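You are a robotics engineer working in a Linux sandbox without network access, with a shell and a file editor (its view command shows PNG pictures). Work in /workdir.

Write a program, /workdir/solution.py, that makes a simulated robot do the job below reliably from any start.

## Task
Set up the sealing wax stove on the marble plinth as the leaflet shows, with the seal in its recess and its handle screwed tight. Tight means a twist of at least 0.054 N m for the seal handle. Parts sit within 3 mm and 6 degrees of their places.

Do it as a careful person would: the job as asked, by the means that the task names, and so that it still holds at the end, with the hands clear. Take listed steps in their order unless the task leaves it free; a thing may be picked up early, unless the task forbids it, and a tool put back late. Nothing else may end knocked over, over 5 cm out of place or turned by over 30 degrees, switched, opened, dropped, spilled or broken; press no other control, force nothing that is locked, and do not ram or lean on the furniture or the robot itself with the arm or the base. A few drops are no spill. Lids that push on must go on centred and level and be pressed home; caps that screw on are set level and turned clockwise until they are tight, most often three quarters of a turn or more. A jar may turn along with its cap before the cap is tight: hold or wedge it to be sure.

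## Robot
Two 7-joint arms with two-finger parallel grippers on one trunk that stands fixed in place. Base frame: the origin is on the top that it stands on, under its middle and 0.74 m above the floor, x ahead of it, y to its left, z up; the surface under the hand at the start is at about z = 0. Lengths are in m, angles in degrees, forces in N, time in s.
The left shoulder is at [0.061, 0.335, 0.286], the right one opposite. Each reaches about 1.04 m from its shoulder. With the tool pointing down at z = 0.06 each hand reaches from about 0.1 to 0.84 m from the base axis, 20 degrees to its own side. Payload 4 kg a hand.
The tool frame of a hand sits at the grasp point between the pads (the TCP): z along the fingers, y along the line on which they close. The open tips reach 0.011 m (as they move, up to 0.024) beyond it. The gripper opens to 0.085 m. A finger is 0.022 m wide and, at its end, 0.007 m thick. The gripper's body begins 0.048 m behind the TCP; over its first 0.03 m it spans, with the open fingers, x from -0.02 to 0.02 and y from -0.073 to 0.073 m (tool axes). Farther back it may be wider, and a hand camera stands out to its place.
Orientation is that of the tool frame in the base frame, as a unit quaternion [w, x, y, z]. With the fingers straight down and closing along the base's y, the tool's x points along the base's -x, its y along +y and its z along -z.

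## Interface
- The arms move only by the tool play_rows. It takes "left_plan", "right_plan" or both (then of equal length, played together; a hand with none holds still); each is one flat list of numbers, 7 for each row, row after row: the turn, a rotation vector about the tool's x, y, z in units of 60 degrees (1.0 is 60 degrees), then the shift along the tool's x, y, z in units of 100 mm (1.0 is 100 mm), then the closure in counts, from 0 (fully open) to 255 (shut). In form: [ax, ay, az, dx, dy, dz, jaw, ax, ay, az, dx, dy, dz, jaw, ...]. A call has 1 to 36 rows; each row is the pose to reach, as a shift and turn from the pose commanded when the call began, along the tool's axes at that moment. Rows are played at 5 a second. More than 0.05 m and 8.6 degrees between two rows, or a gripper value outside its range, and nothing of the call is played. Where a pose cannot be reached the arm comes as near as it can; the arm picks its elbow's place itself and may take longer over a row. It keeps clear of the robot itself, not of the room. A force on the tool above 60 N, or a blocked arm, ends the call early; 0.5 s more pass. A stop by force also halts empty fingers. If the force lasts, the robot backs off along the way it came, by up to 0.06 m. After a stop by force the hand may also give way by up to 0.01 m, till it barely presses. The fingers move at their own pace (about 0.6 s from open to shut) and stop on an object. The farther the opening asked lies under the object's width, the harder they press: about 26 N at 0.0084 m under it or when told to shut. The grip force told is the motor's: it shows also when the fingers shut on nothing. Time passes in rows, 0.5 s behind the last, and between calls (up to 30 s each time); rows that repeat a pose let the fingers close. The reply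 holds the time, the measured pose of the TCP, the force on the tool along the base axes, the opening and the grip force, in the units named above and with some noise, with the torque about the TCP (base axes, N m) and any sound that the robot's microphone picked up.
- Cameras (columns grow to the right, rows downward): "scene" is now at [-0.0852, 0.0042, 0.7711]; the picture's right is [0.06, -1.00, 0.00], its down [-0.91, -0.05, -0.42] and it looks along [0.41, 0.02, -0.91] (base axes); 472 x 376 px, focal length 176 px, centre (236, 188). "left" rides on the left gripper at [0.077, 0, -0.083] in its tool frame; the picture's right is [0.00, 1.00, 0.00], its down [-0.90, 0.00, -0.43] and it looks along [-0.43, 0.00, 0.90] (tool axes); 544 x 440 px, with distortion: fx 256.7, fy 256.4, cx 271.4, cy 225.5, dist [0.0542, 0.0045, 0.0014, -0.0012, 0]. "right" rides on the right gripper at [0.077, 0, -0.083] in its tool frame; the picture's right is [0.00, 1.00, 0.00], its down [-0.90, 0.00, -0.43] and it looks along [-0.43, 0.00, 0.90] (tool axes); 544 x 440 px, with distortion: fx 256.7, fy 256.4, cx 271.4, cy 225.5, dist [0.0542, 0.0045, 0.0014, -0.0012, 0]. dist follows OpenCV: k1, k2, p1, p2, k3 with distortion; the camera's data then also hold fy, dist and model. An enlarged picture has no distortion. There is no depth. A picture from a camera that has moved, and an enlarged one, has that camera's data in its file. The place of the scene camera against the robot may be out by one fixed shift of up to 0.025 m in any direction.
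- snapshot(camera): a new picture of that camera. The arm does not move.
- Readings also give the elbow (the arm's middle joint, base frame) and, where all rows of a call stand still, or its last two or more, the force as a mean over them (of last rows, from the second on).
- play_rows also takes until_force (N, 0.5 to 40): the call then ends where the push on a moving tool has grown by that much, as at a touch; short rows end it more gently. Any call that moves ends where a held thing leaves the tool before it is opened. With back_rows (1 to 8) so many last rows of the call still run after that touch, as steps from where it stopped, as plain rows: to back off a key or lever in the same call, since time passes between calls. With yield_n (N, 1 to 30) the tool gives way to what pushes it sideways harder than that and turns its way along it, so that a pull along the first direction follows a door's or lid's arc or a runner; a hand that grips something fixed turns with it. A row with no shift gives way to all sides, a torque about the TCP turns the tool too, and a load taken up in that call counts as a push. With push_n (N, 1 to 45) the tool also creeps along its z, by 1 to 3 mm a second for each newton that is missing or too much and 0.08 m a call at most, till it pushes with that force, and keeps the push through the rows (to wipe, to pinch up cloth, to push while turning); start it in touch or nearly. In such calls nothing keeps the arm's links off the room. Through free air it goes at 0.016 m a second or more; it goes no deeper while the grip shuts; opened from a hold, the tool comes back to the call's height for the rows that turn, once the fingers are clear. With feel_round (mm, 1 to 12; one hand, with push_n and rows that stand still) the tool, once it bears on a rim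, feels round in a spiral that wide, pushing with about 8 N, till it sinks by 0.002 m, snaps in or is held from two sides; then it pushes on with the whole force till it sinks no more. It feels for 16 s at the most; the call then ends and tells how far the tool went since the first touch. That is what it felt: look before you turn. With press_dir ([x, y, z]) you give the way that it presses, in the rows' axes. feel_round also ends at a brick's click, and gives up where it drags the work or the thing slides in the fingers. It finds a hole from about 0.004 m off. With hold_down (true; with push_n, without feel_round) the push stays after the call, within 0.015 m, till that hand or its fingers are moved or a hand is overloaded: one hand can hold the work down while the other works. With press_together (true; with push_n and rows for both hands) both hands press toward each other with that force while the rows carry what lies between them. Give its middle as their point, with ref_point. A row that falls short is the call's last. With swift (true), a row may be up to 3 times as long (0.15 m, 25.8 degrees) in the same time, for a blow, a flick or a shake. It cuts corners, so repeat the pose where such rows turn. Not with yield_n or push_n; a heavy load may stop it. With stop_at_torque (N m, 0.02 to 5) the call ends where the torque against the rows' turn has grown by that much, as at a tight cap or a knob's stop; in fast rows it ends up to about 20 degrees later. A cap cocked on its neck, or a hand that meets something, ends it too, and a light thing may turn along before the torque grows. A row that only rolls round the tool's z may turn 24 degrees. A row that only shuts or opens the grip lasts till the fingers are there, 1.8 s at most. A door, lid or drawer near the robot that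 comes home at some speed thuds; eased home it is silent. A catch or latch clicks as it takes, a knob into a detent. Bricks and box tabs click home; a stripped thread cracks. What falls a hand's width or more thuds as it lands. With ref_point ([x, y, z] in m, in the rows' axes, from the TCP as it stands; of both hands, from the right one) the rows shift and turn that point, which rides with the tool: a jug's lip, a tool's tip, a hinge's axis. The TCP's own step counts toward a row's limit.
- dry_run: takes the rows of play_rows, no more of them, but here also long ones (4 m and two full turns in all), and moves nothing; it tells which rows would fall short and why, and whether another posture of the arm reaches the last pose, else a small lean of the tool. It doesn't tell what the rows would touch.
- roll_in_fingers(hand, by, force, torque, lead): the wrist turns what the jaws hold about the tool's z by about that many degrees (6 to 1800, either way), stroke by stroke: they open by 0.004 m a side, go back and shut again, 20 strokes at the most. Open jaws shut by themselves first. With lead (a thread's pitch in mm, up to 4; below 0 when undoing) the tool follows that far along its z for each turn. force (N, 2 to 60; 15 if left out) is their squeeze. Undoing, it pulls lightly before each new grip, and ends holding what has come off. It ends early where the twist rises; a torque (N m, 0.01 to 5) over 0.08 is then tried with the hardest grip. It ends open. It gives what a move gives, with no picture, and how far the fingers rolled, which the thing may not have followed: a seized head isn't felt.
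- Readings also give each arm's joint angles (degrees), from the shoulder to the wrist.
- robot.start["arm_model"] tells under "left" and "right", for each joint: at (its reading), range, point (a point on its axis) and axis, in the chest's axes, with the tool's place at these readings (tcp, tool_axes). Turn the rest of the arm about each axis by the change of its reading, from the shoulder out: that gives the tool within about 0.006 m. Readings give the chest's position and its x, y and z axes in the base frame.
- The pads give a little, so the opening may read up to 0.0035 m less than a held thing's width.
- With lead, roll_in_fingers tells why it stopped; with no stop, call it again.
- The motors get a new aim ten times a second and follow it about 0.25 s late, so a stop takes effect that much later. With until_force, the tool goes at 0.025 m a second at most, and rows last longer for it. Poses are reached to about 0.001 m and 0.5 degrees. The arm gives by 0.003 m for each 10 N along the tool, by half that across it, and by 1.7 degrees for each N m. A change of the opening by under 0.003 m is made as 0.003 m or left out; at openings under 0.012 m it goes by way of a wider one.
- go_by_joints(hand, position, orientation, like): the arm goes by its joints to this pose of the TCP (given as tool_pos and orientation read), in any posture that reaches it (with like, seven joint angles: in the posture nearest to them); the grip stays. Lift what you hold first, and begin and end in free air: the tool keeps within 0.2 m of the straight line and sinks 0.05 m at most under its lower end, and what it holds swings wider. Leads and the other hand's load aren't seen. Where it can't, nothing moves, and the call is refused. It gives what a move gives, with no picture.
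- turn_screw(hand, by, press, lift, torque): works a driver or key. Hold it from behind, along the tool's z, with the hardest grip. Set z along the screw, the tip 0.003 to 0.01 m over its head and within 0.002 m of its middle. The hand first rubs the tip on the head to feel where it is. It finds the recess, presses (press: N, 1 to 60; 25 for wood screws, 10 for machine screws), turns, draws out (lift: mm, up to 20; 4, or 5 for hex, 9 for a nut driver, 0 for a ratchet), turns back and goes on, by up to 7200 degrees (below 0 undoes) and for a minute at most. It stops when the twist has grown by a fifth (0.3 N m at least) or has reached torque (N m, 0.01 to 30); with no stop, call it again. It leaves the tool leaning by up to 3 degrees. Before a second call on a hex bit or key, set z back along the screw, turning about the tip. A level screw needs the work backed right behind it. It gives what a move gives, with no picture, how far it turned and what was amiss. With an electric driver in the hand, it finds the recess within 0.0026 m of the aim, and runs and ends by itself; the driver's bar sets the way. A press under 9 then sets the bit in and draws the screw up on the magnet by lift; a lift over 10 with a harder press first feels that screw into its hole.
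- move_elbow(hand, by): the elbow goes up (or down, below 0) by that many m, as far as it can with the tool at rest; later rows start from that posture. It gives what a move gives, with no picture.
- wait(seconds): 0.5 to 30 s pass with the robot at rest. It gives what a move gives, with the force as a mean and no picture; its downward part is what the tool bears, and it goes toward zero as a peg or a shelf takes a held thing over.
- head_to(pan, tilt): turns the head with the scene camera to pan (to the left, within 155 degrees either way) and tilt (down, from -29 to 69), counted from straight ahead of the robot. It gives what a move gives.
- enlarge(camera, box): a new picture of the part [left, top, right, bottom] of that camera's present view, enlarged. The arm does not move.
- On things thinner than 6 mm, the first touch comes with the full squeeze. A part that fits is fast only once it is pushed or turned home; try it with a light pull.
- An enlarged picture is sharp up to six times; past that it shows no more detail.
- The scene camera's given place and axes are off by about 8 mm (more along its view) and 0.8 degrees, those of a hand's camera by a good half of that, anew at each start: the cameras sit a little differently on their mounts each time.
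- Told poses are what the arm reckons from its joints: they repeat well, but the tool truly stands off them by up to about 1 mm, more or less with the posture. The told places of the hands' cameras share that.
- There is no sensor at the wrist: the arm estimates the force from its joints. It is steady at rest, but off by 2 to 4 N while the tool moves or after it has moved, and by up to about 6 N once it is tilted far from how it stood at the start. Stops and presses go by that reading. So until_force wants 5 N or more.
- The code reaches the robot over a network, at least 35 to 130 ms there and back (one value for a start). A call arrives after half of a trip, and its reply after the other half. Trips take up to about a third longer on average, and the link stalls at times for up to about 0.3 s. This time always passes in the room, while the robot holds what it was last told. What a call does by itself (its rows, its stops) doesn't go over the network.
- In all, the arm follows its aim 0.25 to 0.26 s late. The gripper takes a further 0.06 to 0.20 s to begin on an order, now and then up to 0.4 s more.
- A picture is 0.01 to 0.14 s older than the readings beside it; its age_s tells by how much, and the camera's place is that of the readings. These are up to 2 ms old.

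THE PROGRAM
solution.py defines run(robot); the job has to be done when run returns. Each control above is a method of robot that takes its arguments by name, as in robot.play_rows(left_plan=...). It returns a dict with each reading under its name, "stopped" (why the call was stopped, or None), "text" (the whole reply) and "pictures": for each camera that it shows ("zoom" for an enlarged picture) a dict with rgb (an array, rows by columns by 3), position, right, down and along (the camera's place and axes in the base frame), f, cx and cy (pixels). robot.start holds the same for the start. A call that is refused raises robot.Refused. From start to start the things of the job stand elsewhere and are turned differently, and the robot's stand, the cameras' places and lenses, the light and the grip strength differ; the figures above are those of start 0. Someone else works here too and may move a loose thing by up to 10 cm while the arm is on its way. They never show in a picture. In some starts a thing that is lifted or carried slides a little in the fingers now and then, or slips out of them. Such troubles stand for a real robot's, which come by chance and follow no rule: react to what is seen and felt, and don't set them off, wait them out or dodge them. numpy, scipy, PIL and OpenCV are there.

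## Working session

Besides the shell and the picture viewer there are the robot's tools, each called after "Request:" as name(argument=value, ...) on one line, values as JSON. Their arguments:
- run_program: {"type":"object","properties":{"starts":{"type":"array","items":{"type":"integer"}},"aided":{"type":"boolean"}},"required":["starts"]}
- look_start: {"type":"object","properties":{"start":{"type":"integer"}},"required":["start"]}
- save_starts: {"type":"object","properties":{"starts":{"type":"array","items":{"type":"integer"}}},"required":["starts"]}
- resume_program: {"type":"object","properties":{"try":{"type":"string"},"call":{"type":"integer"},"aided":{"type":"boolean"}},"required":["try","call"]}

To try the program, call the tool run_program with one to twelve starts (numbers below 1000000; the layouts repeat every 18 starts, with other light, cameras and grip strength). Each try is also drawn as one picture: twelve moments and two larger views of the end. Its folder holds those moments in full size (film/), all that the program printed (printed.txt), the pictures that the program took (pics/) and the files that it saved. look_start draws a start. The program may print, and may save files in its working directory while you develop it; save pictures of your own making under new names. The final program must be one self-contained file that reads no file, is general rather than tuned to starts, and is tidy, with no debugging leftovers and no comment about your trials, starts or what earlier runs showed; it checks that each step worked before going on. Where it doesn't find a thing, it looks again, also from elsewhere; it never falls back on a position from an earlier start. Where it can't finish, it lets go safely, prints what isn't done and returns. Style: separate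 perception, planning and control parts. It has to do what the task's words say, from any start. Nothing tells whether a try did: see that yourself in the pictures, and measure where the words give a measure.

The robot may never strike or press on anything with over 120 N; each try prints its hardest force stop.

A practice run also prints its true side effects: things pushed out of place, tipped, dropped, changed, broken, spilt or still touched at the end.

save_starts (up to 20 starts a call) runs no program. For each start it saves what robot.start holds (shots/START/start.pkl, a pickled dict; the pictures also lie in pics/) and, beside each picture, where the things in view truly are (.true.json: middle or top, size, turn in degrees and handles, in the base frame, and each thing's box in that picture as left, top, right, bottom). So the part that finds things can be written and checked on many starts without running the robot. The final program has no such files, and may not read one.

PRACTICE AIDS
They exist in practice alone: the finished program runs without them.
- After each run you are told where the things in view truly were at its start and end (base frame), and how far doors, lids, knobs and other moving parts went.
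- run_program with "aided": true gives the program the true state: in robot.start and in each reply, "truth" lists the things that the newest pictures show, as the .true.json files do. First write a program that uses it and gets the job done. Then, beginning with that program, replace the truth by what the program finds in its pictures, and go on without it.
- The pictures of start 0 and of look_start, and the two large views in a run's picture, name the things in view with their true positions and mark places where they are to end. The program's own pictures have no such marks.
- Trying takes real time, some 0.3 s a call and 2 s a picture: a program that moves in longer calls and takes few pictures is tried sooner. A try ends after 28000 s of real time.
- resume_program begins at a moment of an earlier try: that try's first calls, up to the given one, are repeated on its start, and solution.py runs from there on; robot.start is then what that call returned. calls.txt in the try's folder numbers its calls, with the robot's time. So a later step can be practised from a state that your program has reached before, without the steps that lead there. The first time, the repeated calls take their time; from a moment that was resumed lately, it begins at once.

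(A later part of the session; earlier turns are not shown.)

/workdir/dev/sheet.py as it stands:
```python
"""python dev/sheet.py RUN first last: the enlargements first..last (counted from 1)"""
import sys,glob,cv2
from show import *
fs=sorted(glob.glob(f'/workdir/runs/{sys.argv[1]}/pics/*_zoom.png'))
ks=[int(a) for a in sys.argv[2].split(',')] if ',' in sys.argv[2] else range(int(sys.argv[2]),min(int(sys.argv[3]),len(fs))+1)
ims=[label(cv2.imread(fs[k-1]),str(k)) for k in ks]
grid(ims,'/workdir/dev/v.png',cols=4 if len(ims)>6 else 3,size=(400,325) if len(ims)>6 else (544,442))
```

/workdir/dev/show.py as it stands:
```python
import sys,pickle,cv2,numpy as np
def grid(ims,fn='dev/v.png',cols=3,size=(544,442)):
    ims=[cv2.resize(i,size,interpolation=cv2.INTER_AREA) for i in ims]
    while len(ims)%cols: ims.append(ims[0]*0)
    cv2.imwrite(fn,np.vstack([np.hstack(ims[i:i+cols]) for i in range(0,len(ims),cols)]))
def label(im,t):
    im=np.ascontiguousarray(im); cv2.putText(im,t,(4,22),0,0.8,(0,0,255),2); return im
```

```bash
cd /workdir && cut -c1-210 runs/014_start0/trace.txt | tail -40; echo; cut -c1-210 runs/014_start14/trace.txt
```

```text
 238.7 c191 p62  travel(right) ok [408.0,23.0,200.0] lean0 d0.55 f31 b64 r44 q[30.0,33.0,-25.0,85.0,15.0,66.0,32.0]
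 240.3 c193 p63  accept(plinth) ok s[0.56] d[-14.3,4.3,-0.1] r[-0.0,-0.0,-0.2] err[0.8,-0.8,-1.0] tilt 0/0
 240.3 c193 p63  is_seated(spoon) ok s[0.71] d[0.6,-0.0,-0.2] r[1.9,-1.3,1.8] err[-0.5,-0.9,-0.7] tilt 0/0
 240.3 c193 p63 install(seal head)
 240.3 c193 p63  fetch(seal head)
 245.2 c195 p63   travel(right) ok [300.0,-580.0,220.0] lean0 d0.42 f11 b57 r16 q[-34.0,11.0,14.0,112.0,-3.0,58.0,20.0]
 253.0 c197 p63   travel(left) ok [185.0,-264.0,103.0] lean0 d0.62 f51 b64 r-77 q[78.0,51.0,-1.0,66.0,1.0,64.0,-78.0]
 253.0 c197 p63   locate(left,seal head)
 254.0 c199 p64    accept(seal head) ok s[0.45,0.52] d[2.1,3.3,-0.2] r[-0.0,0.0,89.5] err[-0.5,0.7,-0.7] tilt 0/0
 254.0 c199 p64   fetch(seal head) TROUBLE no hand can get at it
 254.0 c199 p64  fetch(seal head)
 254.0 c199 p64   fetch(seal head) TROUBLE no hand can get at it
 254.0 c199 p64  fetch(seal head)
 254.0 c199 p64   fetch(seal head) TROUBLE no hand can get at it
 254.0 c199 p64  fetch(seal head)
 254.0 c199 p64   fetch(seal head) TROUBLE no hand can get at it
 254.0 c199 p64  fetch(seal head)
 254.0 c199 p64   fetch(seal head) TROUBLE no hand can get at it
 254.0 c199 p64  fetch(seal head)
 254.0 c199 p64   fetch(seal head) TROUBLE no hand can get at it
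 254.0 c199 p64  fetch(seal head)
 254.0 c199 p64   fetch(seal head) TROUBLE no hand can get at it
 254.0 c199 p64  fetch(seal head)
 254.0 c199 p64   fetch(seal head) TROUBLE no hand can get at it
 254.0 c199 p64  fetch(seal head)
 254.0 c199 p64   fetch(seal head) TROUBLE no hand can get at it
 254.0 c199 p64  fetch(seal head)
 254.0 c199 p64   fetch(seal head) TROUBLE no hand can get at it
 254.0 c199 p64  fetch(seal head)
 254.0 c199 p64   fetch(seal head) TROUBLE no hand can get at it
 254.0 c199 p64  fetch(seal head)
 254.0 c199 p64   fetch(seal head) TROUBLE no hand can get at it
 254.0 c199 p64  fetch(seal head)
 254.0 c199 p64   fetch(seal head) TROUBLE no hand can get at it
 254.0 c199 p64  fetch(seal head)
 254.0 c199 p64   fetch(seal head) TROUBLE no hand can get at it
 254.0 c199 p64  install(seal head) TROUBLE the seal head won't go into its seat
 254.0 c199 p64 withdraw()
 267.7 c201 p64  travel(left) ok [300.0,580.0,220.0] lean0 d0.42 f11 b57 r16 q[-30.0,11.0,20.0,112.0,-4.0,57.0,22.0]
 267.7 c201 p64 END cpu 31

   5.5 c4   p2  travel(right) ok [386.0,-210.0,357.0] lean7 d0.54 f10 b90 r-19 q[41.0,10.0,28.0,88.0,-6.0,90.0,-13.0]
  10.9 c6   p2  travel(left) ok [386.0,160.0,357.0] lean7 d0.55 f12 b90 r-26 q[16.0,13.0,-12.0,83.0,-1.0,90.0,-27.0]
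  11.9 c9   p4  calibrate [5.7,-3.1,3.3] [-0.04,0.2,-0.22] 0.60
  11.9 c9   p4  calibrate [6.9,-2.6,0.8] [-0.04,0.32,0.63] 0.50
  13.1 c12  p6  calibrate [2.0,-1.4,1.1] [0.04,0.1,0.23] 0.63
  13.1 c12  p6  calibrate [2.3,-1.8,0.7] [0.07,0.03,0.5] 0.57
  13.1 c12  p6  find_board() 0.42 [340.1,35.4,-0.3]
  13.1 c13  p7  accept(pillar) ok s[0.68] [262.4,273.4,47.0] err[2.4,-1.6,1.0] tilt 0/0
  13.1 c14  p8  accept(pillar) ok s[0.52] [263.3,332.1,47.0] err[3.3,-2.9,1.0] tilt 4/0
  13.1 c15  p9  accept(pillar) ok s[0.62] [331.8,273.8,47.0] err[1.8,-1.2,1.0] tilt 0/0
  13.1 c16  p10 accept(pillar) NO s[0.41] [333.4,331.3,47.0] err[3.4,-3.7,1.0] tilt 7/0
  13.1 c16  p10 identify(pillar)
  13.1 c17  p11  accept(pillar) ok s[0.49] [331.7,333.5,47.0] err[1.7,-1.5,1.0] tilt 0/0
  13.1 c17  p11 identify(plinth)
  13.1 c18  p12  accept(plinth) ok s[0.68] [300.6,3.3,25.4] err[2.6,-0.7,-0.6] tilt 0/0
  13.1 c18  p12 identify(plate)
  13.1 c19  p13  accept(plate) ok s[0.59] [362.0,194.2,27.0] err[2.0,-0.8,0.0] tilt 0/0
  13.1 c19  p13 identify(tea light)
  13.1 c20  p14  accept(tea light) ok s[0.54] [256.0,-57.9,31.5] err[43.0,-314.9,12.5] tilt 61/0
  13.1 c20  p14 identify(spoon)
  13.1 c21  p15  accept(spoon) ok s[0.69] [482.9,-218.5,15.6] err[-0.1,0.5,0.6] tilt 19/17
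  13.1 c21  p15 identify(seal handle)
  13.1 c22  p16  accept(seal handle) ok s[0.51] [173.1,-230.9,17.4] err[0.1,-0.9,-0.6] tilt 76/76
  13.1 c22  p16 identify(seal head)
  13.1 c23  p17  accept(seal head) ok s[0.66] [214.4,-275.9,24.4] err[0.4,-0.9,-0.6] tilt 0/0
  13.1 c23  p17 install(tea light)
  13.1 c23  p17  fetch(tea light)
  13.1 c23  p17   fetch(tea light) TROUBLE no hand can get at it
  13.1 c23  p17  fetch(tea light)
  13.1 c23  p17   fetch(tea light) TROUBLE no hand can get at it
  13.1 c23  p17  fetch(tea light)
  13.1 c23  p17   fetch(tea light) TROUBLE no hand can get at it
  13.1 c23  p17  fetch(tea light)
  13.1 c23  p17   fetch(tea light) TROUBLE no hand can get at it
  13.1 c23  p17  fetch(tea light)
  13.1 c23  p17   fetch(tea light) TROUBLE no hand can get at it
  13.1 c23  p17  fetch(tea light)
  13.1 c23  p17   fetch(tea light) TROUBLE no hand can get at it
  13.1 c23  p17  fetch(tea light)
  13.1 c23  p17   fetch(tea light) TROUBLE no hand can get at it
  13.1 c23  p17  fetch(tea light)
  13.1 c23  p17   fetch(tea light) TROUBLE no hand can get at it
  13.1 c23  p17  fetch(tea light)
  13.1 c23  p17   fetch(tea light) TROUBLE no hand can get at it
  13.1 c23  p17  fetch(tea light)
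  13.1 c23  p17   fetch(tea light) TROUBLE no hand can get at it
  13.1 c23  p17  fetch(tea light)
  13.1 c23  p17   fetch(tea light) TROUBLE no hand can get at it
  13.1 c23  p17  fetch(tea light)
  13.1 c23  p17   fetch(tea light) TROUBLE no hand can get at it
  13.1 c23  p17  fetch(tea light)
  13.1 c23  p17   fetch(tea light) TROUBLE no hand can get at it
  13.1 c23  p17  fetch(tea light)
  13.1 c23  p17   fetch(tea light) TROUBLE no hand can get at it
  13.1 c23  p17  install(tea light) TROUBLE the tea light won't go into its seat
  13.1 c23  p17 withdraw()
  31.5 c25  p17  travel(left) ok [300.0,580.0,220.0] lean0 d0.42 f11 b57 r16 q[-33.0,11.0,16.0,112.0,-4.0,58.0,21.0]
  35.1 c27  p17  travel(right) ok [300.0,-580.0,220.0] lean0 d0.42 f11 b57 r16 q[-5.0,14.0,50.0,113.0,-13.0,59.0,31.0]
  35.1 c27  p17 END cpu 15
```

```bash
cd /workdir && cut -c1-210 runs/014_start12/trace.txt | sed -n '14,110p'
```

```text
  12.8 c18  p12  accept(plinth) ok s[0.48] [282.4,-222.1,25.4] err[-44.6,-21.1,-0.6] tilt 0/0
  12.8 c18  p12 identify(plate)
  12.8 c19  p13  accept(plate) ok s[0.66] [360.2,95.0,27.0] err[0.2,-0.0,-0.0] tilt 0/0
  12.8 c19  p13 identify(tea light)
  12.8 c20  p14  accept(tea light) ok s[0.86] [403.3,171.9,19.0] err[0.3,-0.1,0.0] tilt 0/0
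  12.8 c20  p14 identify(spoon)
  12.8 c21  p15  accept(spoon) ok s[0.65] [284.5,-398.6,18.5] err[1.5,-1.6,-0.5] tilt 9/9
  12.8 c21  p15 identify(seal handle)
  12.8 c22  p16  accept(seal handle) ok s[0.7] [131.4,-332.2,13.2] err[2.4,-1.2,0.2] tilt 85/84
  12.8 c22  p16 identify(seal head)
  12.8 c23  p17  accept(seal head) ok s[0.61] [163.7,-114.7,13.4] err[1.7,-1.7,-0.6] tilt 0/0
  12.8 c23  p17 install(tea light)
  12.8 c23  p17  fetch(tea light)
  29.0 c25  p17   travel(right) ok [300.0,-580.0,220.0] lean0 d0.42 f11 b57 r16 q[-34.0,11.0,14.0,112.0,-3.0,58.0,20.0]
  31.1 c27  p17   travel(left) ok [403.0,172.0,113.0] lean0 d0.40 f25 b39 r-18 q[5.0,28.0,-26.0,115.0,18.0,41.0,-35.0]
  31.1 c27  p17   locate(left,tea light)
  32.0 c29  p18    accept(tea light) ok s[0.86] d[-0.8,-0.2,-0.1] r[0.0,-0.0,-0.0] err[-0.5,-0.3,-0.0] tilt 0/0
  36.6 c30  p18   creep() ok left[0.0,0.9,-1.0]
  37.8 c32  p19   sight_load(left) s[0.81,0.81] d[-0.7,0.7,-0.3] r[0.9,-0.7,-0.0] loose d[-0.8,0.7,-0.4] r[1.3,-0.8,0.0] gap37.1 err[-1.2,-0.7,-1.3] tilt 1/0
  41.6 c35  p19  travel(left) ok [295.0,-189.0,102.0] lean1 d0.59 f46 b58 r-46 q[52.0,49.0,-26.0,75.0,21.0,60.0,-61.0]
  41.6 c35  p19  insert(left)
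  42.5 c37  p20   sight_load(left) s[0.53,0.59] d[0.0,0.1,-0.0] r[0.0,-0.0,0.0] loose d[0.1,0.3,-0.0] r[-1.8,1.0,0.0] gap37.1 err[-2.0,-0.3,-0.7] tilt 0/1
  42.5 c37  p20   accept(plinth) ok s[0.68] d[-1.0,-1.0,-0.1] r[-0.0,0.0,0.1] err[-45.6,-22.1,-0.7] tilt 0/0
  44.6 c38  p20   creep() ok left[0.1,0.2,-0.2]
  45.6 c40  p21   sight_load(left) s[0.3,0.42] d[0.6,-0.4,-11.4] r[1.2,4.8,0.0] loose d[0.6,-0.4,-11.4] r[1.2,4.8,0.0] gap37.1 err[-1.6,-0.4,-11.7] tilt 5/1
  45.6 c40  p21   accept(plinth) ok s[0.74] d[0.0,0.1,-0.1] r[-0.0,-0.0,0.0] err[-45.6,-22.1,-0.8] tilt 0/0
  48.4 c41  p21   creep() ok left[-0.5,0.2,-0.3]
  51.5 c45  p22  accept(plinth) ok s[0.66] d[0.3,-0.1,0.1] r[0.0,-0.0,0.0] err[-45.3,-22.1,-0.7] tilt 0/0
  51.5 c45  p22  is_seated(tea light) ok s[0.8] d[0.1,-0.5,0.2] r[0.4,-0.1,-0.0] err[-1.2,0.0,-0.2] tilt 0/0
  51.5 c45  p22 install(pillar)
  51.5 c45  p22  fetch(pillar)
  54.6 c47  p22   travel(left) ok [275.0,179.0,143.0] lean10 d0.34 f15 b46 r-36 q[7.0,16.0,-25.0,127.0,-1.0,45.0,-46.0]
  54.6 c47  p22   locate(left,pillar)
  55.5 c49  p23    accept(pillar) ok s[0.67] d[-0.9,0.0,-0.1] r[-0.0,0.0,-0.0] err[-0.1,0.2,0.9] tilt 0/0
  59.4 c50  p23   creep() ok left[-0.8,-0.5,0.4]
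  60.5 c52  p24   sight_load(left) s[0.57,0.51] d[-0.0,-0.3,-0.1] r[0.0,0.1,-0.0] loose d[-1.4,-0.6,-1.5] r[0.1,-0.2,-0.0] gap11.5 err[-0.1,-0.2,0.8] tilt 0/0
  64.9 c55  p24  travel(left) ok [281.0,-162.0,121.0] lean10 d0.56 f42 b58 r-81 q[49.0,43.0,-20.0,82.0,4.0,56.0,-92.0]
  64.9 c55  p24  insert(left)
  65.8 c57  p25   sight_load(left) s[0.67,0.7] d[-0.0,0.0,-0.0] r[0.0,0.0,0.0] loose d[-1.4,-0.6,-1.7] r[0.7,-0.5,0.0] gap11.5 err[-0.5,-0.6,0.9] tilt 0/0
  65.8 c57  p25   accept(plinth) ok s[0.56] d[-0.1,-0.2,0.1] r[0.0,-0.0,-0.1] err[-45.4,-22.3,-0.6] tilt 0/0
  67.8 c58  p25   creep() ok left[-0.5,0.5,0.4]
  68.7 c60  p26   sight_load(left) s[0.71,0.71] d[-0.0,0.0,-0.0] r[0.0,0.0,-0.0] loose d[-1.2,-0.5,-1.6] r[0.4,-0.8,0.0] gap11.5 err[-1.2,-0.0,0.4] tilt 0/1
  68.7 c60  p26   accept(plinth) ok s[0.59] d[-0.3,-0.1,0.0] r[-0.0,-0.0,-0.1] err[-45.8,-22.4,-0.6] tilt 0/0
  71.7 c61  p26   creep() ok left[0.7,-0.1,3.9]
  75.2 c65  p27  accept(plinth) ok s[0.49] d[0.3,0.2,-0.1] r[-0.0,0.0,0.1] err[-45.4,-22.2,-0.7] tilt 0/0
  75.2 c65  p27  is_seated(pillar) ok s[0.7] d[-0.1,-0.6,-0.3] r[-0.0,-0.1,-0.0] err[-1.5,0.5,-0.2] tilt 0/0
  75.2 c65  p27 install(pillar)
  75.2 c65  p27  fetch(pillar)
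  78.4 c67  p27   travel(left) ok [275.0,239.0,143.0] lean10 d0.32 f12 b46 r-27 q[-3.0,14.0,-22.0,130.0,-1.0,46.0,-34.0]
  78.4 c67  p27   locate(left,pillar)
  79.3 c69  p28    accept(pillar) ok s[0.67] d[-0.7,-0.1,-0.2] r[-0.1,0.1,0.0] err[0.2,-0.2,0.8] tilt 0/0
  83.3 c70  p28   creep() ok left[-0.2,0.0,0.2]
  84.6 c72  p29   sight_load(left) s[0.63,0.54] d[-0.4,-0.1,-0.1] r[-0.1,0.1,0.0] loose d[-1.5,-0.4,-1.4] r[0.5,-0.2,-0.0] gap11.5 err[-0.2,-0.3,0.7] tilt 0/0
  89.3 c75  p29  travel(left) ok [322.0,-175.0,121.0] lean10 d0.58 f44 b58 r-93 q[49.0,45.0,-15.0,77.0,1.0,57.0,-101.0]
  89.3 c75  p29  insert(left)
  90.3 c77  p30   sight_load(left) s[0.6,0.61] d[0.0,-0.0,-0.0] r[0.0,-0.0,0.0] loose d[0.3,0.2,-4.3] r[-5.0,7.3,-0.2] gap11.5 err[-0.6,0.0,0.3] tilt 0/0
  90.3 c77  p30   accept(plinth) NO s[0.26] d[-6.2,-5.6,0.1] r[0.0,0.0,-0.0] err[-51.7,-27.8,-0.5] tilt 0/0
  90.3 c78  p31   identify(plinth)
  90.3 c79  p32    accept(plinth) ok s[0.75] [325.7,-201.2,25.4] err[-1.3,-0.2,-0.6] tilt 0/0
  90.3 c79  p32   insert(left) TROUBLE the plinth is no longer where it was
  93.6 c81  p32  travel(left) TROUBLE the left hand fell short of its aim (None)
  94.4 c83  p32  travel(left) ok [282.0,-161.0,121.0] lean10 d0.55 f40 b54 r-94 q[51.0,41.0,-16.0,85.0,1.0,52.0,-104.0]
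  94.4 c83  p32  insert(left)
  95.4 c85  p33   sight_load(left) s[0.08,0.35] d[0.2,4.2,6.6] r[14.1,-15.5,0.4] loose d[0.2,4.2,6.6] r[14.1,-15.5,0.4] gap11.5 err[-1.2,3.9,-14.7] tilt 21/2
  95.4 c85  p33   accept(plinth) ok s[0.71] d[-0.0,-0.3,-0.1] r[-0.0,-0.0,-0.1] err[-1.3,-0.5,-0.6] tilt 0/0
  95.4 c85  p33   insert(left) TROUBLE it or the plinth has shifted
  95.4 c85  p33  set_down(left)
  95.4 c85  p33   set_down(left) TROUBLE there is no room to set it down
  95.4 c85  p33  set_down(left)
  95.4 c85  p33   set_down(left) TROUBLE there is no room to set it down
  95.4 c85  p33  set_down(left)
  95.4 c85  p33   set_down(left) TROUBLE there is no room to set it down
  95.4 c85  p33  set_down(left)
  95.4 c85  p33   set_down(left) TROUBLE there is no room to set it down
  95.4 c85  p33  set_down(left)
  95.4 c85  p33   set_down(left) TROUBLE there is no room to set it down
  95.4 c85  p33  set_down(left)
  95.4 c85  p33   set_down(left) TROUBLE there is no room to set it down
  95.4 c85  p33  set_down(left)
  95.4 c85  p33   set_down(left) TROUBLE there is no room to set it down
  95.4 c85  p33  set_down(left)
  95.4 c85  p33   set_down(left) TROUBLE there is no room to set it down
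  95.4 c85  p33  set_down(left)
  95.4 c85  p33   set_down(left) TROUBLE there is no room to set it down
  95.4 c85  p33  set_down(left)
  95.4 c85  p33   set_down(left) TROUBLE there is no room to set it down
  95.4 c85  p33  set_down(left)
  95.4 c85  p33   set_down(left) TROUBLE there is no room to set it down
  95.4 c85  p33  install(pillar) TROUBLE the pillar won't go into its seat
  95.4 c85  p33 withdraw()
  95.4 c85  p33  set_down(left)
  95.4 c85  p33   set_down(left) TROUBLE there is no room to set it down
 100.7 c87  p33  travel(left) ok [300.0,580.0,220.0] lean0 d0.42 f11 b57 r16 q[-50.0,11.0,-5.0,112.0,2.0,58.0,14.0]
 100.7 c87  p33 END cpu 18
```

```bash
cd /workdir && sed -n '1,14p' runs/014_start12/trace.txt | cut -c1-200; cd dev && python sheet.py 014_start12 3,5,12,20,21,22,25,27,30,31,32,33
```

```text
   5.5 c4   p2  travel(right) ok [386.0,-210.0,357.0] lean7 d0.54 f10 b90 r-19 q[8.0,10.0,-13.0,87.0,-0.0,90.0,-20.0]
  10.7 c6   p2  travel(left) ok [386.0,160.0,357.0] lean7 d0.55 f12 b90 r-26 q[2.0,14.0,-30.0,83.0,4.0,90.0,-32.0]
  11.6 c9   p4  calibrate [7.3,2.2,-1.1] [0.0,0.21,-0.05] 0.62
  11.6 c9   p4  calibrate [7.9,1.3,-1.3] [-0.11,-0.09,-0.34] 0.53
  12.8 c12  p6  calibrate [1.1,0.4,4.8] [-0.07,-0.04,-0.08] 0.66
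  12.8 c12  p6  calibrate [1.2,0.4,4.4] [0.09,-0.08,0.0] 0.54
  12.8 c12  p6  find_board() 0.50 [341.8,-65.3,-0.4]
  12.8 c13  p7  accept(pillar) ok s[0.66] [260.8,175.1,47.0] err[0.8,0.1,1.0] tilt 0/0
  12.8 c14  p8  accept(pillar) ok s[0.71] [260.9,234.9,47.0] err[0.9,-0.1,1.0] tilt 0/0
  12.8 c15  p9  accept(pillar) ok s[0.66] [330.5,175.0,47.0] err[0.5,-0.0,1.0] tilt 0/0
  12.8 c16  p10 accept(pillar) ok s[0.68] [330.6,234.8,47.0] err[0.6,-0.2,1.0] tilt 0/0
  12.8 c16  p10 identify(plinth)
  12.8 c17  p11  accept(plinth) NO s[0.48] [284.1,-224.0,25.4] err[-42.9,-23.0,-0.6] tilt 0/0
  12.8 c18  p12  accept(plinth) ok s[0.48] [282.4,-222.1,25.4] err[-44.6,-21.1,-0.6] tilt 0/0
```

View /workdir/dev/v.png

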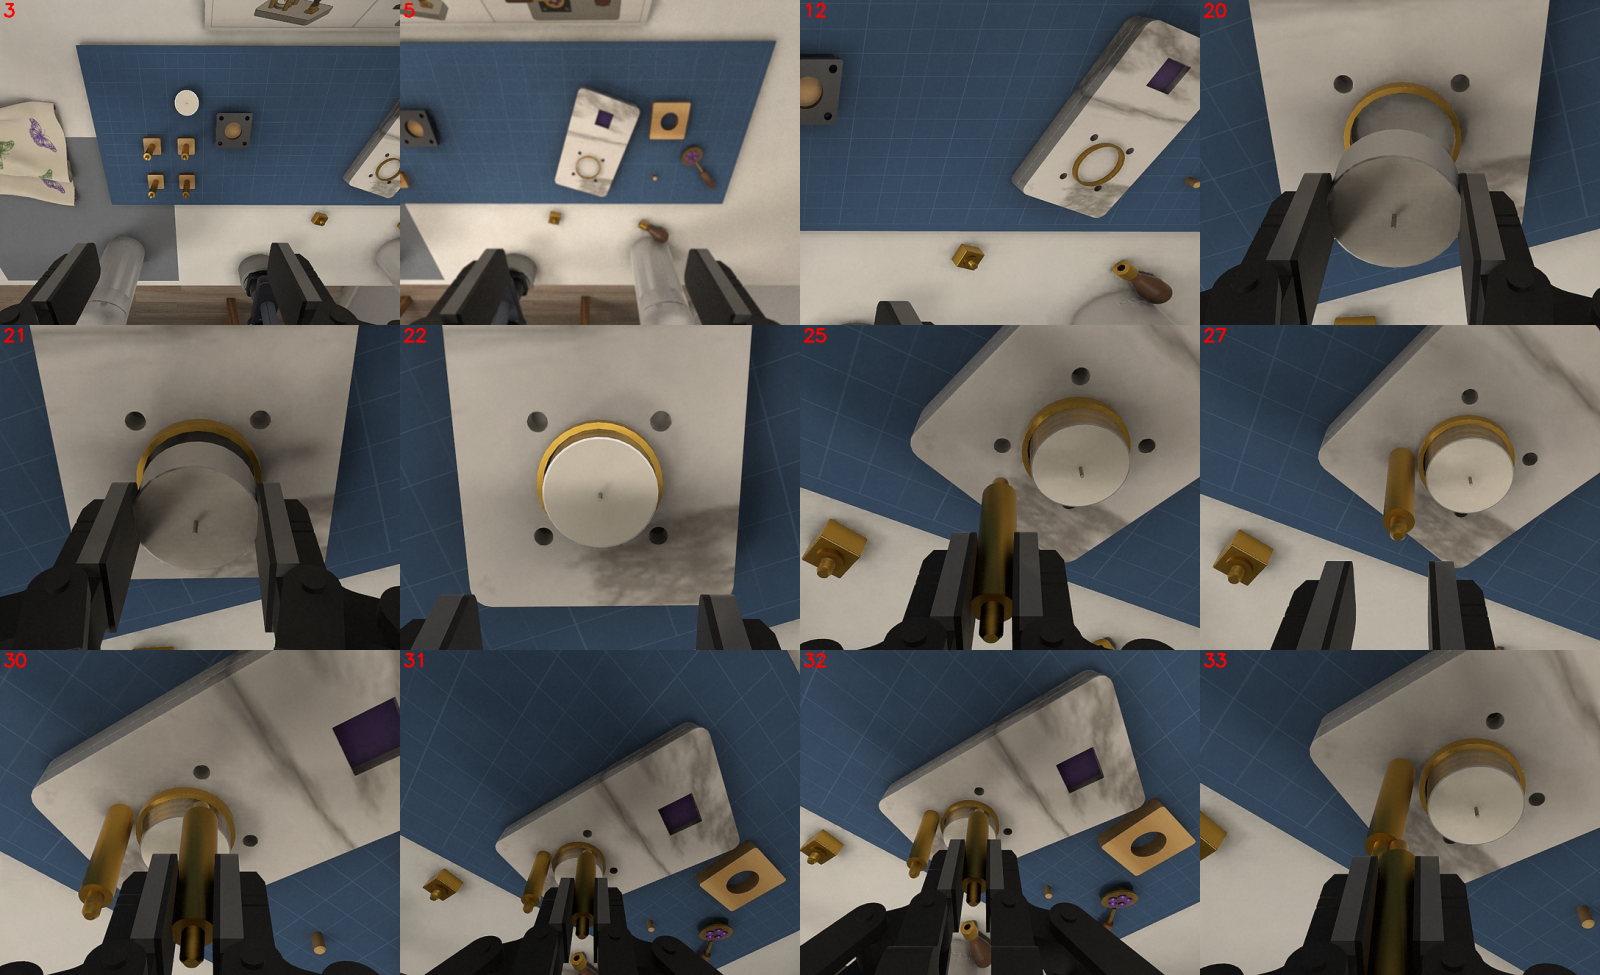

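```bash
cd /workdir/dev && python - <<'E'
import glob,cv2
from show import *
ims=[]
for run,ks in (('014_start14',(3,5,14)),('014_start12',(11,)),('014_start0',(17,64))):
    fs=sorted(glob.glob(f'/workdir/runs/{run}/pics/*_zoom.png'))
    for k in ks: ims.append(label(cv2.imread(fs[min(k,len(fs))-1]),run[4:]+' '+str(k)))
grid(ims,'/workdir/dev/v.png',cols=3,size=(544,442))
E
sed -n 1,32p ../runs/014_start0/trace.txt | cut -c1-170 | grep -v travel
```

```text
  11.8 c9   p4  calibrate [1.1,1.5,-0.4] [-0.02,0.31,-0.23] 0.66
  11.8 c9   p4  calibrate [1.8,3.0,0.3] [-0.01,0.13,0.7] 0.49
  13.2 c12  p6  calibrate [-3.8,2.4,-6.5] [-0.04,-0.54,-0.13] 0.57
  13.2 c12  p6  calibrate [-4.4,4.8,-5.6] [0.12,-0.36,-1.42] 0.47
  13.2 c12  p6  find_board() 0.42 [338.8,33.3,-0.0]
  13.2 c13  p7  accept(pillar) ok s[0.66] [260.8,275.3,47.0] err[0.8,0.3,1.0] tilt 0/0
  13.2 c14  p8  accept(pillar) ok s[0.55] [260.8,335.2,47.0] err[0.8,0.2,1.0] tilt 0/0
  13.2 c15  p9  accept(pillar) NO s[0.34] [333.4,272.5,47.0] err[3.4,-2.5,1.0] tilt 0/0
  13.2 c16  p10 accept(pillar) NO s[0.36] [332.9,332.1,47.0] err[2.9,-2.9,1.0] tilt 0/0
  13.2 c16  p10 identify(pillar)
  13.2 c17  p11  accept(pillar) NO s[0.32] [333.0,272.8,47.0] err[3.0,-2.2,1.0] tilt 0/0
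  13.2 c18  p12  accept(pillar) ok s[0.5] [330.6,335.0,47.0] err[0.6,-0.0,1.0] tilt 0/0
  13.2 c18  p12 identify(pillar)
  13.2 c19  p13  accept(pillar) NO s[0.48] [330.5,275.2,46.9] err[0.5,0.2,0.9] tilt 0/0
  13.2 c20  p14  accept(pillar) NO s[0.26] [188.8,-277.4,6.9] err[-71.2,-552.4,-39.1] tilt 87/0
  13.2 c21  p15  accept(pillar) NO s[0.26] [189.8,-274.3,6.8] err[-70.2,-549.3,-39.2] tilt 87/0
  13.2 c22  p16  accept(pillar) NO s[0.24] [356.7,-321.5,44.0] err[26.7,-596.5,-2.0] tilt 9/0
  13.2 c23  p17  accept(pillar) NO s[0.15] [208.1,-264.9,28.2] err[-51.9,-539.9,-17.8] tilt 0/0
  13.2 c24  p18  accept(pillar) NO s[0.26] [196.3,-266.0,17.1] err[-63.7,-541.0,-28.9] tilt 91/0
  13.2 c24  p18 identify(plinth)
  13.2 c25  p19  accept(plinth) ok s[0.81] [334.6,36.9,25.2] err[-0.4,0.9,-0.8] tilt 0/0
  13.2 c25  p19 identify(plate)
  13.2 c26  p20  accept(plate) ok s[0.62] [360.0,195.5,27.0] err[0.0,0.5,0.0] tilt 0/0
  13.2 c26  p20 identify(tea light)
  13.2 c27  p21  accept(tea light) ok s[0.84] [250.3,219.8,19.1] err[0.3,0.8,0.1] tilt 0/0
  13.2 c27  p21 identify(spoon)
  13.2 c28  p22  accept(spoon) ok s[0.68] [354.0,-286.7,22.3] err[-2.0,-1.7,-1.7] tilt 2/1
  13.2 c28  p22 identify(seal handle)
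  13.2 c29  p23  accept(seal handle) ok s[0.59] [144.9,-50.4,13.2] err[-2.1,-3.4,0.2] tilt 84/84
  13.2 c29  p23 identify(seal head)
```

View /workdir/dev/v.png

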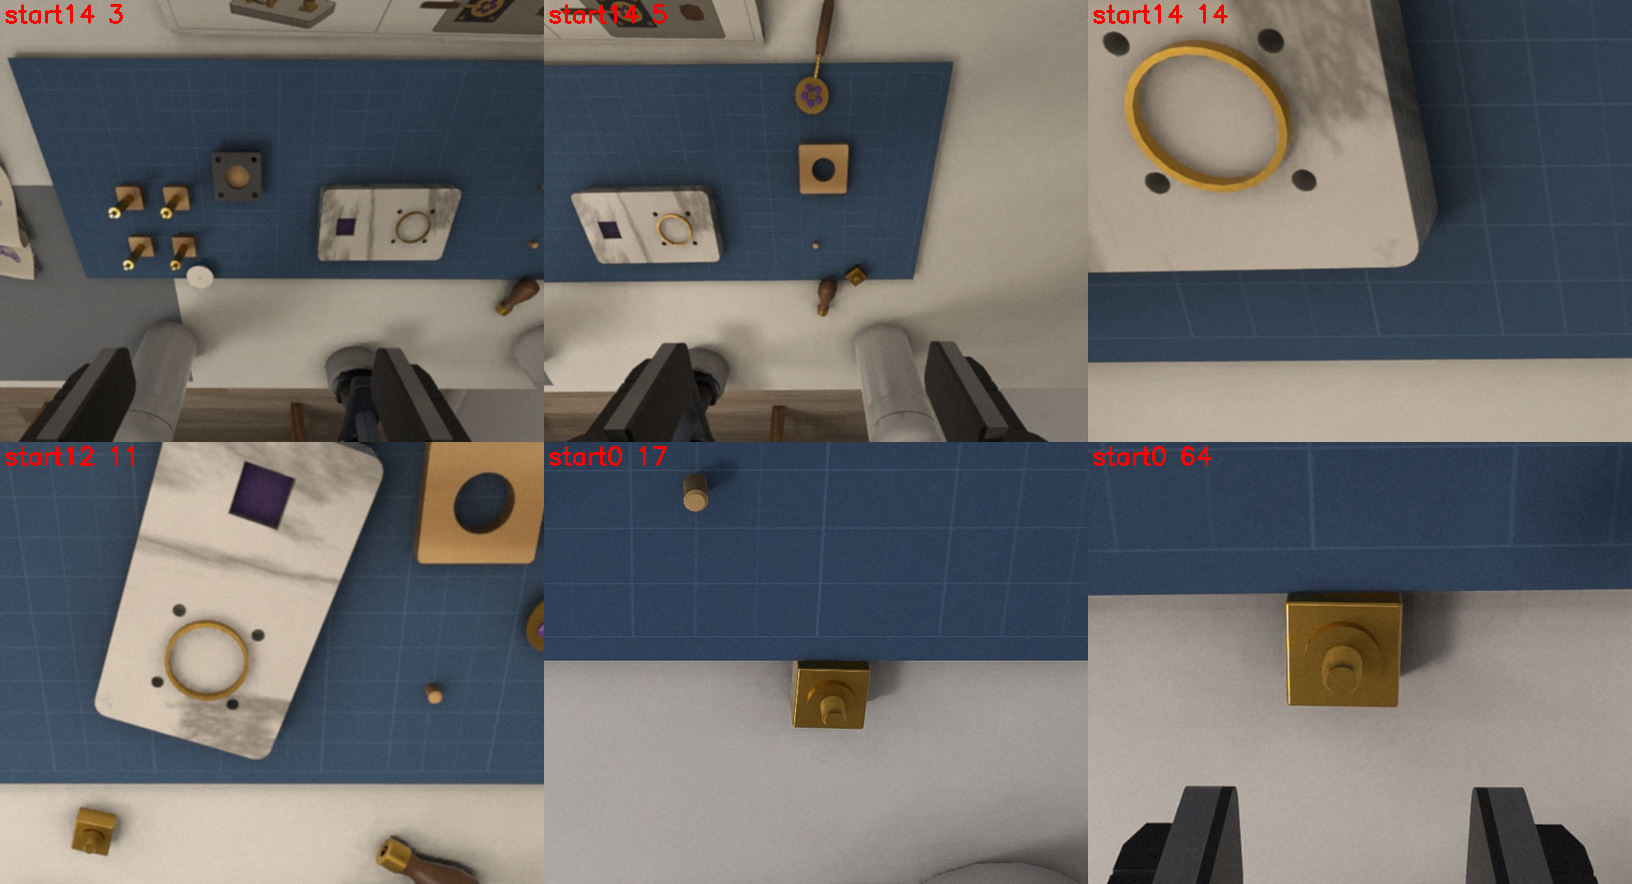

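```bash
cd /workdir && ls runs | tr '\n' ' '; echo; ls dev; echo; for f in dev/env.py dev/t7.py dev/par.sh; do echo "## $f"; cat $f; done | cut -c1-220; ls runs/012_start0 runs/014_start11; ls runs/012_start0/pics | wc -l
```

```text
002_start0 003_start0 004_start11 005_start11 006_start12 006_start13 006_start15 006_start16 006_start17 006_start2 007_start4 008_start1 008_start4 008_start9 010_start22 010_start40 010_start58 011_start58 012_start0 012_start1 012_start10 012_start11 012_start12 012_start13 012_start14 012_start2 012_start3 012_start5 012_start6 012_start7 013_start0 013_start1 014_start0 014_start11 014_start12 014_start14 
a.py
build.py
c1.py
cal11.npy
env.py
exp10.py
exp12.py
exp8.py
g1.png
g2.png
hooks.py
kin0.py
lib0.py
m1.py
m2.py
m3.py
m4.py
m5.py
m6.py
par.sh
replay.py
scene0.pkl
scene1.pkl
scene10.pkl
scene11.pkl
scene12.pkl
scene13.pkl
scene14.pkl
scene2.pkl
scene3.pkl
scene5.pkl
scene6.pkl
scene7.pkl
sheet.py
show.py
t1.py
t2.py
t3.py
t4.py
t5.py
t6.py
t7.py
t8.py
t9.py
v.png
v0.png
v1.png
v2.png

## dev/env.py
import sys,pickle,cv2,numpy as np,glob,time
sys.path.insert(0,'/workdir/dev')
from show import *
def load(*names):
    g={'__name__':'sol'}
    import types
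    m=types.ModuleType('sol'); sys.modules['sol']=m
    for f in sorted(glob.glob('/workdir/src/*.py')):
        if not names or any(n in f for n in names): exec(compile(open(f).read(),f,'exec'),m.__dict__)
    return m
S=load()
globals().update({k:v for k,v in S.__dict__.items() if not k.startswith('__')})
def toolpose(st,side):
    q=st[side+'_orientation']; T=shift(st[side+'_tool_pos']); T[:3,:3]=Rotation.from_quat([*q[1:],q[0]]).as_matrix(); return T
def toldcam(p):
    T=shift(p['position']); T[:3,:3]=np.array([p['right'],p['down'],p['along']]).T; return T
def draw(view,items,zoom=1,others=()):
    im=np.clip(view.rgb[...,::-1],0,255).astype(np.uint8); im=cv2.resize(im,None,fx=zoom,fy=zoom,interpolation=cv2.INTER_CUBIC)
    for shape,pose in items:
        e=view.edges(shape,pose,others)
        for u,o in zip(e.pixels,e.outline): cv2.circle(im,tuple(np.round(((u+0.5)*zoom-0.5)*16).astype(int).tolist()),18,(0,255,0) if o else (0,0,255),-1,cv2.LINE_AA,4)
    return im
np.set_printoptions(precision=2,suppress=True,linewidth=200)
STARTS=[0,1,2,3,5,6,7,10,11,12,13,14]
def data(s): return pickle.load(open(f'/workdir/runs/012_start{s}/log.pkl','rb'))

def setup(s):
    d=data(s); V={}
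    for side in ('left','right'):
        E=[e for e in d['log'] if e['side']==side]
        cam=Camera(CAMERA_MOUNT,board_blue(E[0]['pic']['rgb']))
        cam.mount,q=calibrate(E[1]['pic'],cam,E[1]['st'][side+'_finger_gap'])
        for e in E: V.setdefault(e['name'],[]).append(View(e['pic'],cam,toolpose(e['st'],side),e['st'][side+'_finger_gap']))
    return d,V
## dev/t7.py
# scenes for offline planning tests
from env import *
NAMES={PLINTH:'marble plinth',TEA_LIGHT:'tea light',PLATE:'stove plate',SPOON:'melting spoon',HEAD:'square seal head',HANDLE:'seal handle'}
for s in [int(a) for a in sys.argv[1:]]:
    d,V=setup(s); W=V['wide']; sc=Scene(); sc.find_board(W)
    for h in sc.things[:4]: sc.things.append(Thing(PILLAR,h.pose@at(0,0,3)))
    for shape,n in NAMES.items():
        c=sc.spot(shape,W,sc.things); far=min(V['far '+n],key=lambda v:abs(v.eye[1]-c[0][1][1,3]))
        f=sc.recognise(shape,c[0][1],[far]+V.get('near '+n,[])[:1],sc.things); th=Thing(shape,f.pose); sc.things.append(th)
        e=length(th.middle[:2]-d['truth'][n]['centre'][:2])/MM
        if e>2 or f.support[-1]<0.45: print(s,n,'err',e,f.support)
    pickle.dump((sc.board.pose,[(t.shape.name,t.pose) for t in sc.things]),open(f'/workdir/dev/scene{s}.pkl','wb'))
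## dev/par.sh
export OMP_NUM_THREADS=1 OPENBLAS_NUM_THREADS=1
(python dev/$1 0 1 2 3 5 6 > /tmp/a.txt 2>&1 & python dev/$1 7 10 11 12 13 14 > /tmp/b.txt 2>&1; wait); cat /tmp/a.txt /tmp/b.txt
runs/012_start0:
calls.txt
film
film.png
log.pkl
pics
printed.txt
solution.py

runs/014_start11:
calls.txt
film
film.png
log.pkl
pics
printed.txt
solution.py
trace.txt
54
```

```bash
cd /workdir && grep -h -i "roll" runs/*/printed.txt | cut -c1-420 | head -20; grep -h "roll" runs/01[01]*/calls.txt | cut -c1-200 | head
```

```text
roll 143.1 [0.4043, -0.1035, 0.0961] F [0.4, -1.3, -0.7] T [-0.15, -0.05, 0.13] gap 0.0411 0.0  [('fingers rolled', 720.0), ('strokes', 5)]
fingers rolled: 720.0
roll 204.4 [0.4058, -0.102, 0.0966] F [0.5, 0.8, -0.2] T [-0.33, 0.13, -0.11] gap 0.0407 0.0  [('fingers rolled', 720.0), ('strokes', 6)]
fingers rolled: 720.0
roll 265.9 [0.4042, -0.1019, 0.097] F [1.1, 1.1, -0.4] T [-0.21, 0.11, -0.08] gap 0.0414 0.0  [('fingers rolled', 720.0), ('strokes', 6)]
fingers rolled: 720.0
roll 81.3 [0.2984, -0.1163, 0.0591] F [0.3, 0.8, 0.4] T [-0.22, -0.08, 0.1] gap 0.0361 0.1 the twist at the wrist rose to the torque asked for [('fingers rolled', 2.0), ('strokes', 2)]
fingers rolled: 2.0
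roll 95.3 [0.2986, -0.1158, 0.0591] F [-0.1, -0.4, -0.4] T [-0.04, 0.06, -0.08] gap 0.0361 0.2 the twist at the wrist rose to the torque asked for [('fingers rolled', 2.0), ('strokes', 2)]
fingers rolled: 2.0
roll 109.2 [0.2978, -0.1156, 0.0593] F [0.1, -0.2, 0.3] T [-0.08, 0.09, 0.06] gap 0.0361 0.0 the twist at the wrist rose to the torque asked for [('fingers rolled', 2.0), ('strokes', 2)]
fingers rolled: 2.0
roll 94.4 [0.2983, -0.1164, 0.1292] F [0.0, -0.1, 0.4] T [-0.1, 0.21, -0.02] gap 0.0428 0.0  [('fingers rolled', 360.0), ('strokes', 3)]
fingers rolled: 360.0
roll 120.6 [0.2986, -0.1188, 0.1286] F [0.8, 0.4, -0.4] T [-0.06, 0.1, 0.03] gap 0.0416 0.0  [('fingers rolled', 360.0), ('strokes', 3)]
fingers rolled: 360.0
roll 154.5 [0.2979, -0.1175, 0.1275] F [-0.5, 0.0, 0.9] T [0.12, -0.02, 0.11] gap 0.0416 0.0  [('fingers rolled', 360.0), ('strokes', 3)]
fingers rolled: 360.0
roll 188.6 [0.2997, -0.1184, 0.1267] F [0.3, -0.2, -0.2] T [0.0, 0.2, -0.01] gap 0.0416 0.2  [('fingers rolled', 360.0), ('strokes', 3)]
fingers rolled: 360.0
43 94.4 s roll_in_fingers
46 120.6 s roll_in_fingers
49 154.5 s roll_in_fingers
52 188.6 s roll_in_fingers
44 110.0 s roll_in_fingers
47 136.2 s roll_in_fingers
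50 179.3 s roll_in_fingers
53 214.6 s roll_in_fingers
44 110.0 s roll_in_fingers
47 136.2 s roll_in_fingers
```

```bash
cd /workdir && grep -i -H "^roll" runs/*/printed.txt | sed 's/runs.//; s/.printed.txt//; s/F \[[^]]*\]//; s/fingers rolled/r/' | cut -c1-230; cat runs/011_start58/printed.txt | cut -c1-200 | tail -12;  grep -n "roll_in" runs/01[01]_start58/solution.py runs/008_start1/solution.py runs/005_start11/solution.py runs/007_start4/solution.py| cut -c1-220
```

```text
008_start1:roll 143.1 [0.4043, -0.1035, 0.0961]  T [-0.15, -0.05, 0.13] gap 0.0411 0.0  [('r', 720.0), ('strokes', 5)]
008_start1:roll 204.4 [0.4058, -0.102, 0.0966]  T [-0.33, 0.13, -0.11] gap 0.0407 0.0  [('r', 720.0), ('strokes', 6)]
008_start1:roll 265.9 [0.4042, -0.1019, 0.097]  T [-0.21, 0.11, -0.08] gap 0.0414 0.0  [('r', 720.0), ('strokes', 6)]
008_start4:roll 81.3 [0.2984, -0.1163, 0.0591]  T [-0.22, -0.08, 0.1] gap 0.0361 0.1 the twist at the wrist rose to the torque asked for [('r', 2.0), ('strokes', 2)]
008_start4:roll 95.3 [0.2986, -0.1158, 0.0591]  T [-0.04, 0.06, -0.08] gap 0.0361 0.2 the twist at the wrist rose to the torque asked for [('r', 2.0), ('strokes', 2)]
008_start4:roll 109.2 [0.2978, -0.1156, 0.0593]  T [-0.08, 0.09, 0.06] gap 0.0361 0.0 the twist at the wrist rose to the torque asked for [('r', 2.0), ('strokes', 2)]
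010_start22:roll 94.4 [0.2983, -0.1164, 0.1292]  T [-0.1, 0.21, -0.02] gap 0.0428 0.0  [('r', 360.0), ('strokes', 3)]
010_start22:roll 120.6 [0.2986, -0.1188, 0.1286]  T [-0.06, 0.1, 0.03] gap 0.0416 0.0  [('r', 360.0), ('strokes', 3)]
010_start22:roll 154.5 [0.2979, -0.1175, 0.1275]  T [0.12, -0.02, 0.11] gap 0.0416 0.0  [('r', 360.0), ('strokes', 3)]
010_start22:roll 188.6 [0.2997, -0.1184, 0.1267]  T [0.0, 0.2, -0.01] gap 0.0416 0.2  [('r', 360.0), ('strokes', 3)]
010_start58:roll 110.0 [0.2982, -0.1177, 0.1208]  T [0.14, 0.33, 0.03] gap 0.042 0.0  [('r', 360.0), ('strokes', 3)]
010_start58:roll 136.2 [0.3002, -0.1172, 0.1201]  T [0.03, 0.18, -0.28] gap 0.042 0.1  [('r', 360.0), ('strokes', 3)]
010_start58:roll 179.3 [0.2999, -0.117, 0.1187]  T [0.1, 0.27, -0.05] gap 0.042 0.1  [('r', 360.0), ('strokes', 4)]
010_start58:roll 214.6 [0.2997, -0.1178, 0.1174]  T [-0.03, -0.23, -0.08] gap 0.042 0.0  [('r', 360.0), ('strokes', 4)]
011_start58:rolled 249.9 Tz [-0.09, -0.1, -0.1] toolyaw 6.2 [(-84.0, 0.047), (92.0, 0.029), (-90.0, 0.011)] it turns too hard, or the strokes slip, at about 0.40 N m []
undo 316.3 Tz [-0.12, -0.12, -0.12] toolyaw 8.1 [(-83.0, 0.047), (92.0, 0.029), (-90.0, 0.011)] None []
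undo 320.7 Tz [-0.1, -0.1, -0.09] toolyaw 10.2 [(-82.0, 0.047), (92.0, 0.029), (-90.0, 0.011)] None []
undo 325.1 Tz [-0.1, -0.1, -0.09] toolyaw 12.3 [(-79.0, 0.047), (92.0, 0.029), (-90.0, 0.011)] None []
undo 329.4 Tz [-0.1, -0.09, -0.1] toolyaw 14.2 [(-78.0, 0.047), (92.0, 0.029), (-90.0, 0.011)] None []
undo 333.9 Tz [-0.15, -0.14, -0.14] toolyaw 15.8 [(-76.0, 0.047), (92.0, 0.029), (-90.0, 0.011)] None []
undo 338.5 Tz [-0.14, -0.15, -0.12] toolyaw 18.2 [(-74.0, 0.047), (92.0, 0.029), (-90.0, 0.011)] None []
undo 342.9 Tz [-0.09, -0.08, -0.08] toolyaw 20.4 [(-72.0, 0.047), (92.0, 0.029), (-90.0, 0.011)] None []
undo 347.2 Tz [-0.19, -0.18, -0.19] toolyaw 22.0 [(-70.0, 0.047), (92.0, 0.029), (-90.0, 0.011)] None []
undo 351.6 Tz [-0.22, -0.22, -0.22] toolyaw 24.0 [(-68.0, 0.047), (92.0, 0.029), (-90.0, 0.011)] None []
undo 356.1 Tz [-0.17, -0.17, -0.16] toolyaw 26.2 [(-66.0, 0.047), (92.0, 0.029), (-90.0, 0.011)] None []
undo 360.5 Tz [-0.06, -0.07, -0.07] toolyaw 28.2 [(-64.0, 0.047), (92.0, 0.029), (-90.0, 0.011)] None []
undo 364.9 Tz [-0.13, -0.13, -0.12] toolyaw 30.0 [(-62.0, 0.047), (92.0, 0.029), (-90.0, 0.011)] None []
runs/010_start58/solution.py:168:        R.last=robot.roll_in_fingers(hand='right',**kw); R.cmd=None; rep(R,'roll'); print(R.last['text'].split('head pan')[1]); 
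runs/011_start58/solution.py:117:    R.last=robot.roll_in_fingers(hand='right',by=720,lead=1.25,force=15); print(R.last['text']); state(R,'rolled')
runs/008_start1/solution.py:154:        R.last=robot.roll_in_fingers(hand='right',by=720,lead=1.25,force=15,torque=0.1); R.cmd=None; rep(R,'roll'); print(R.last['text'].split('head pan')[1]); 
```

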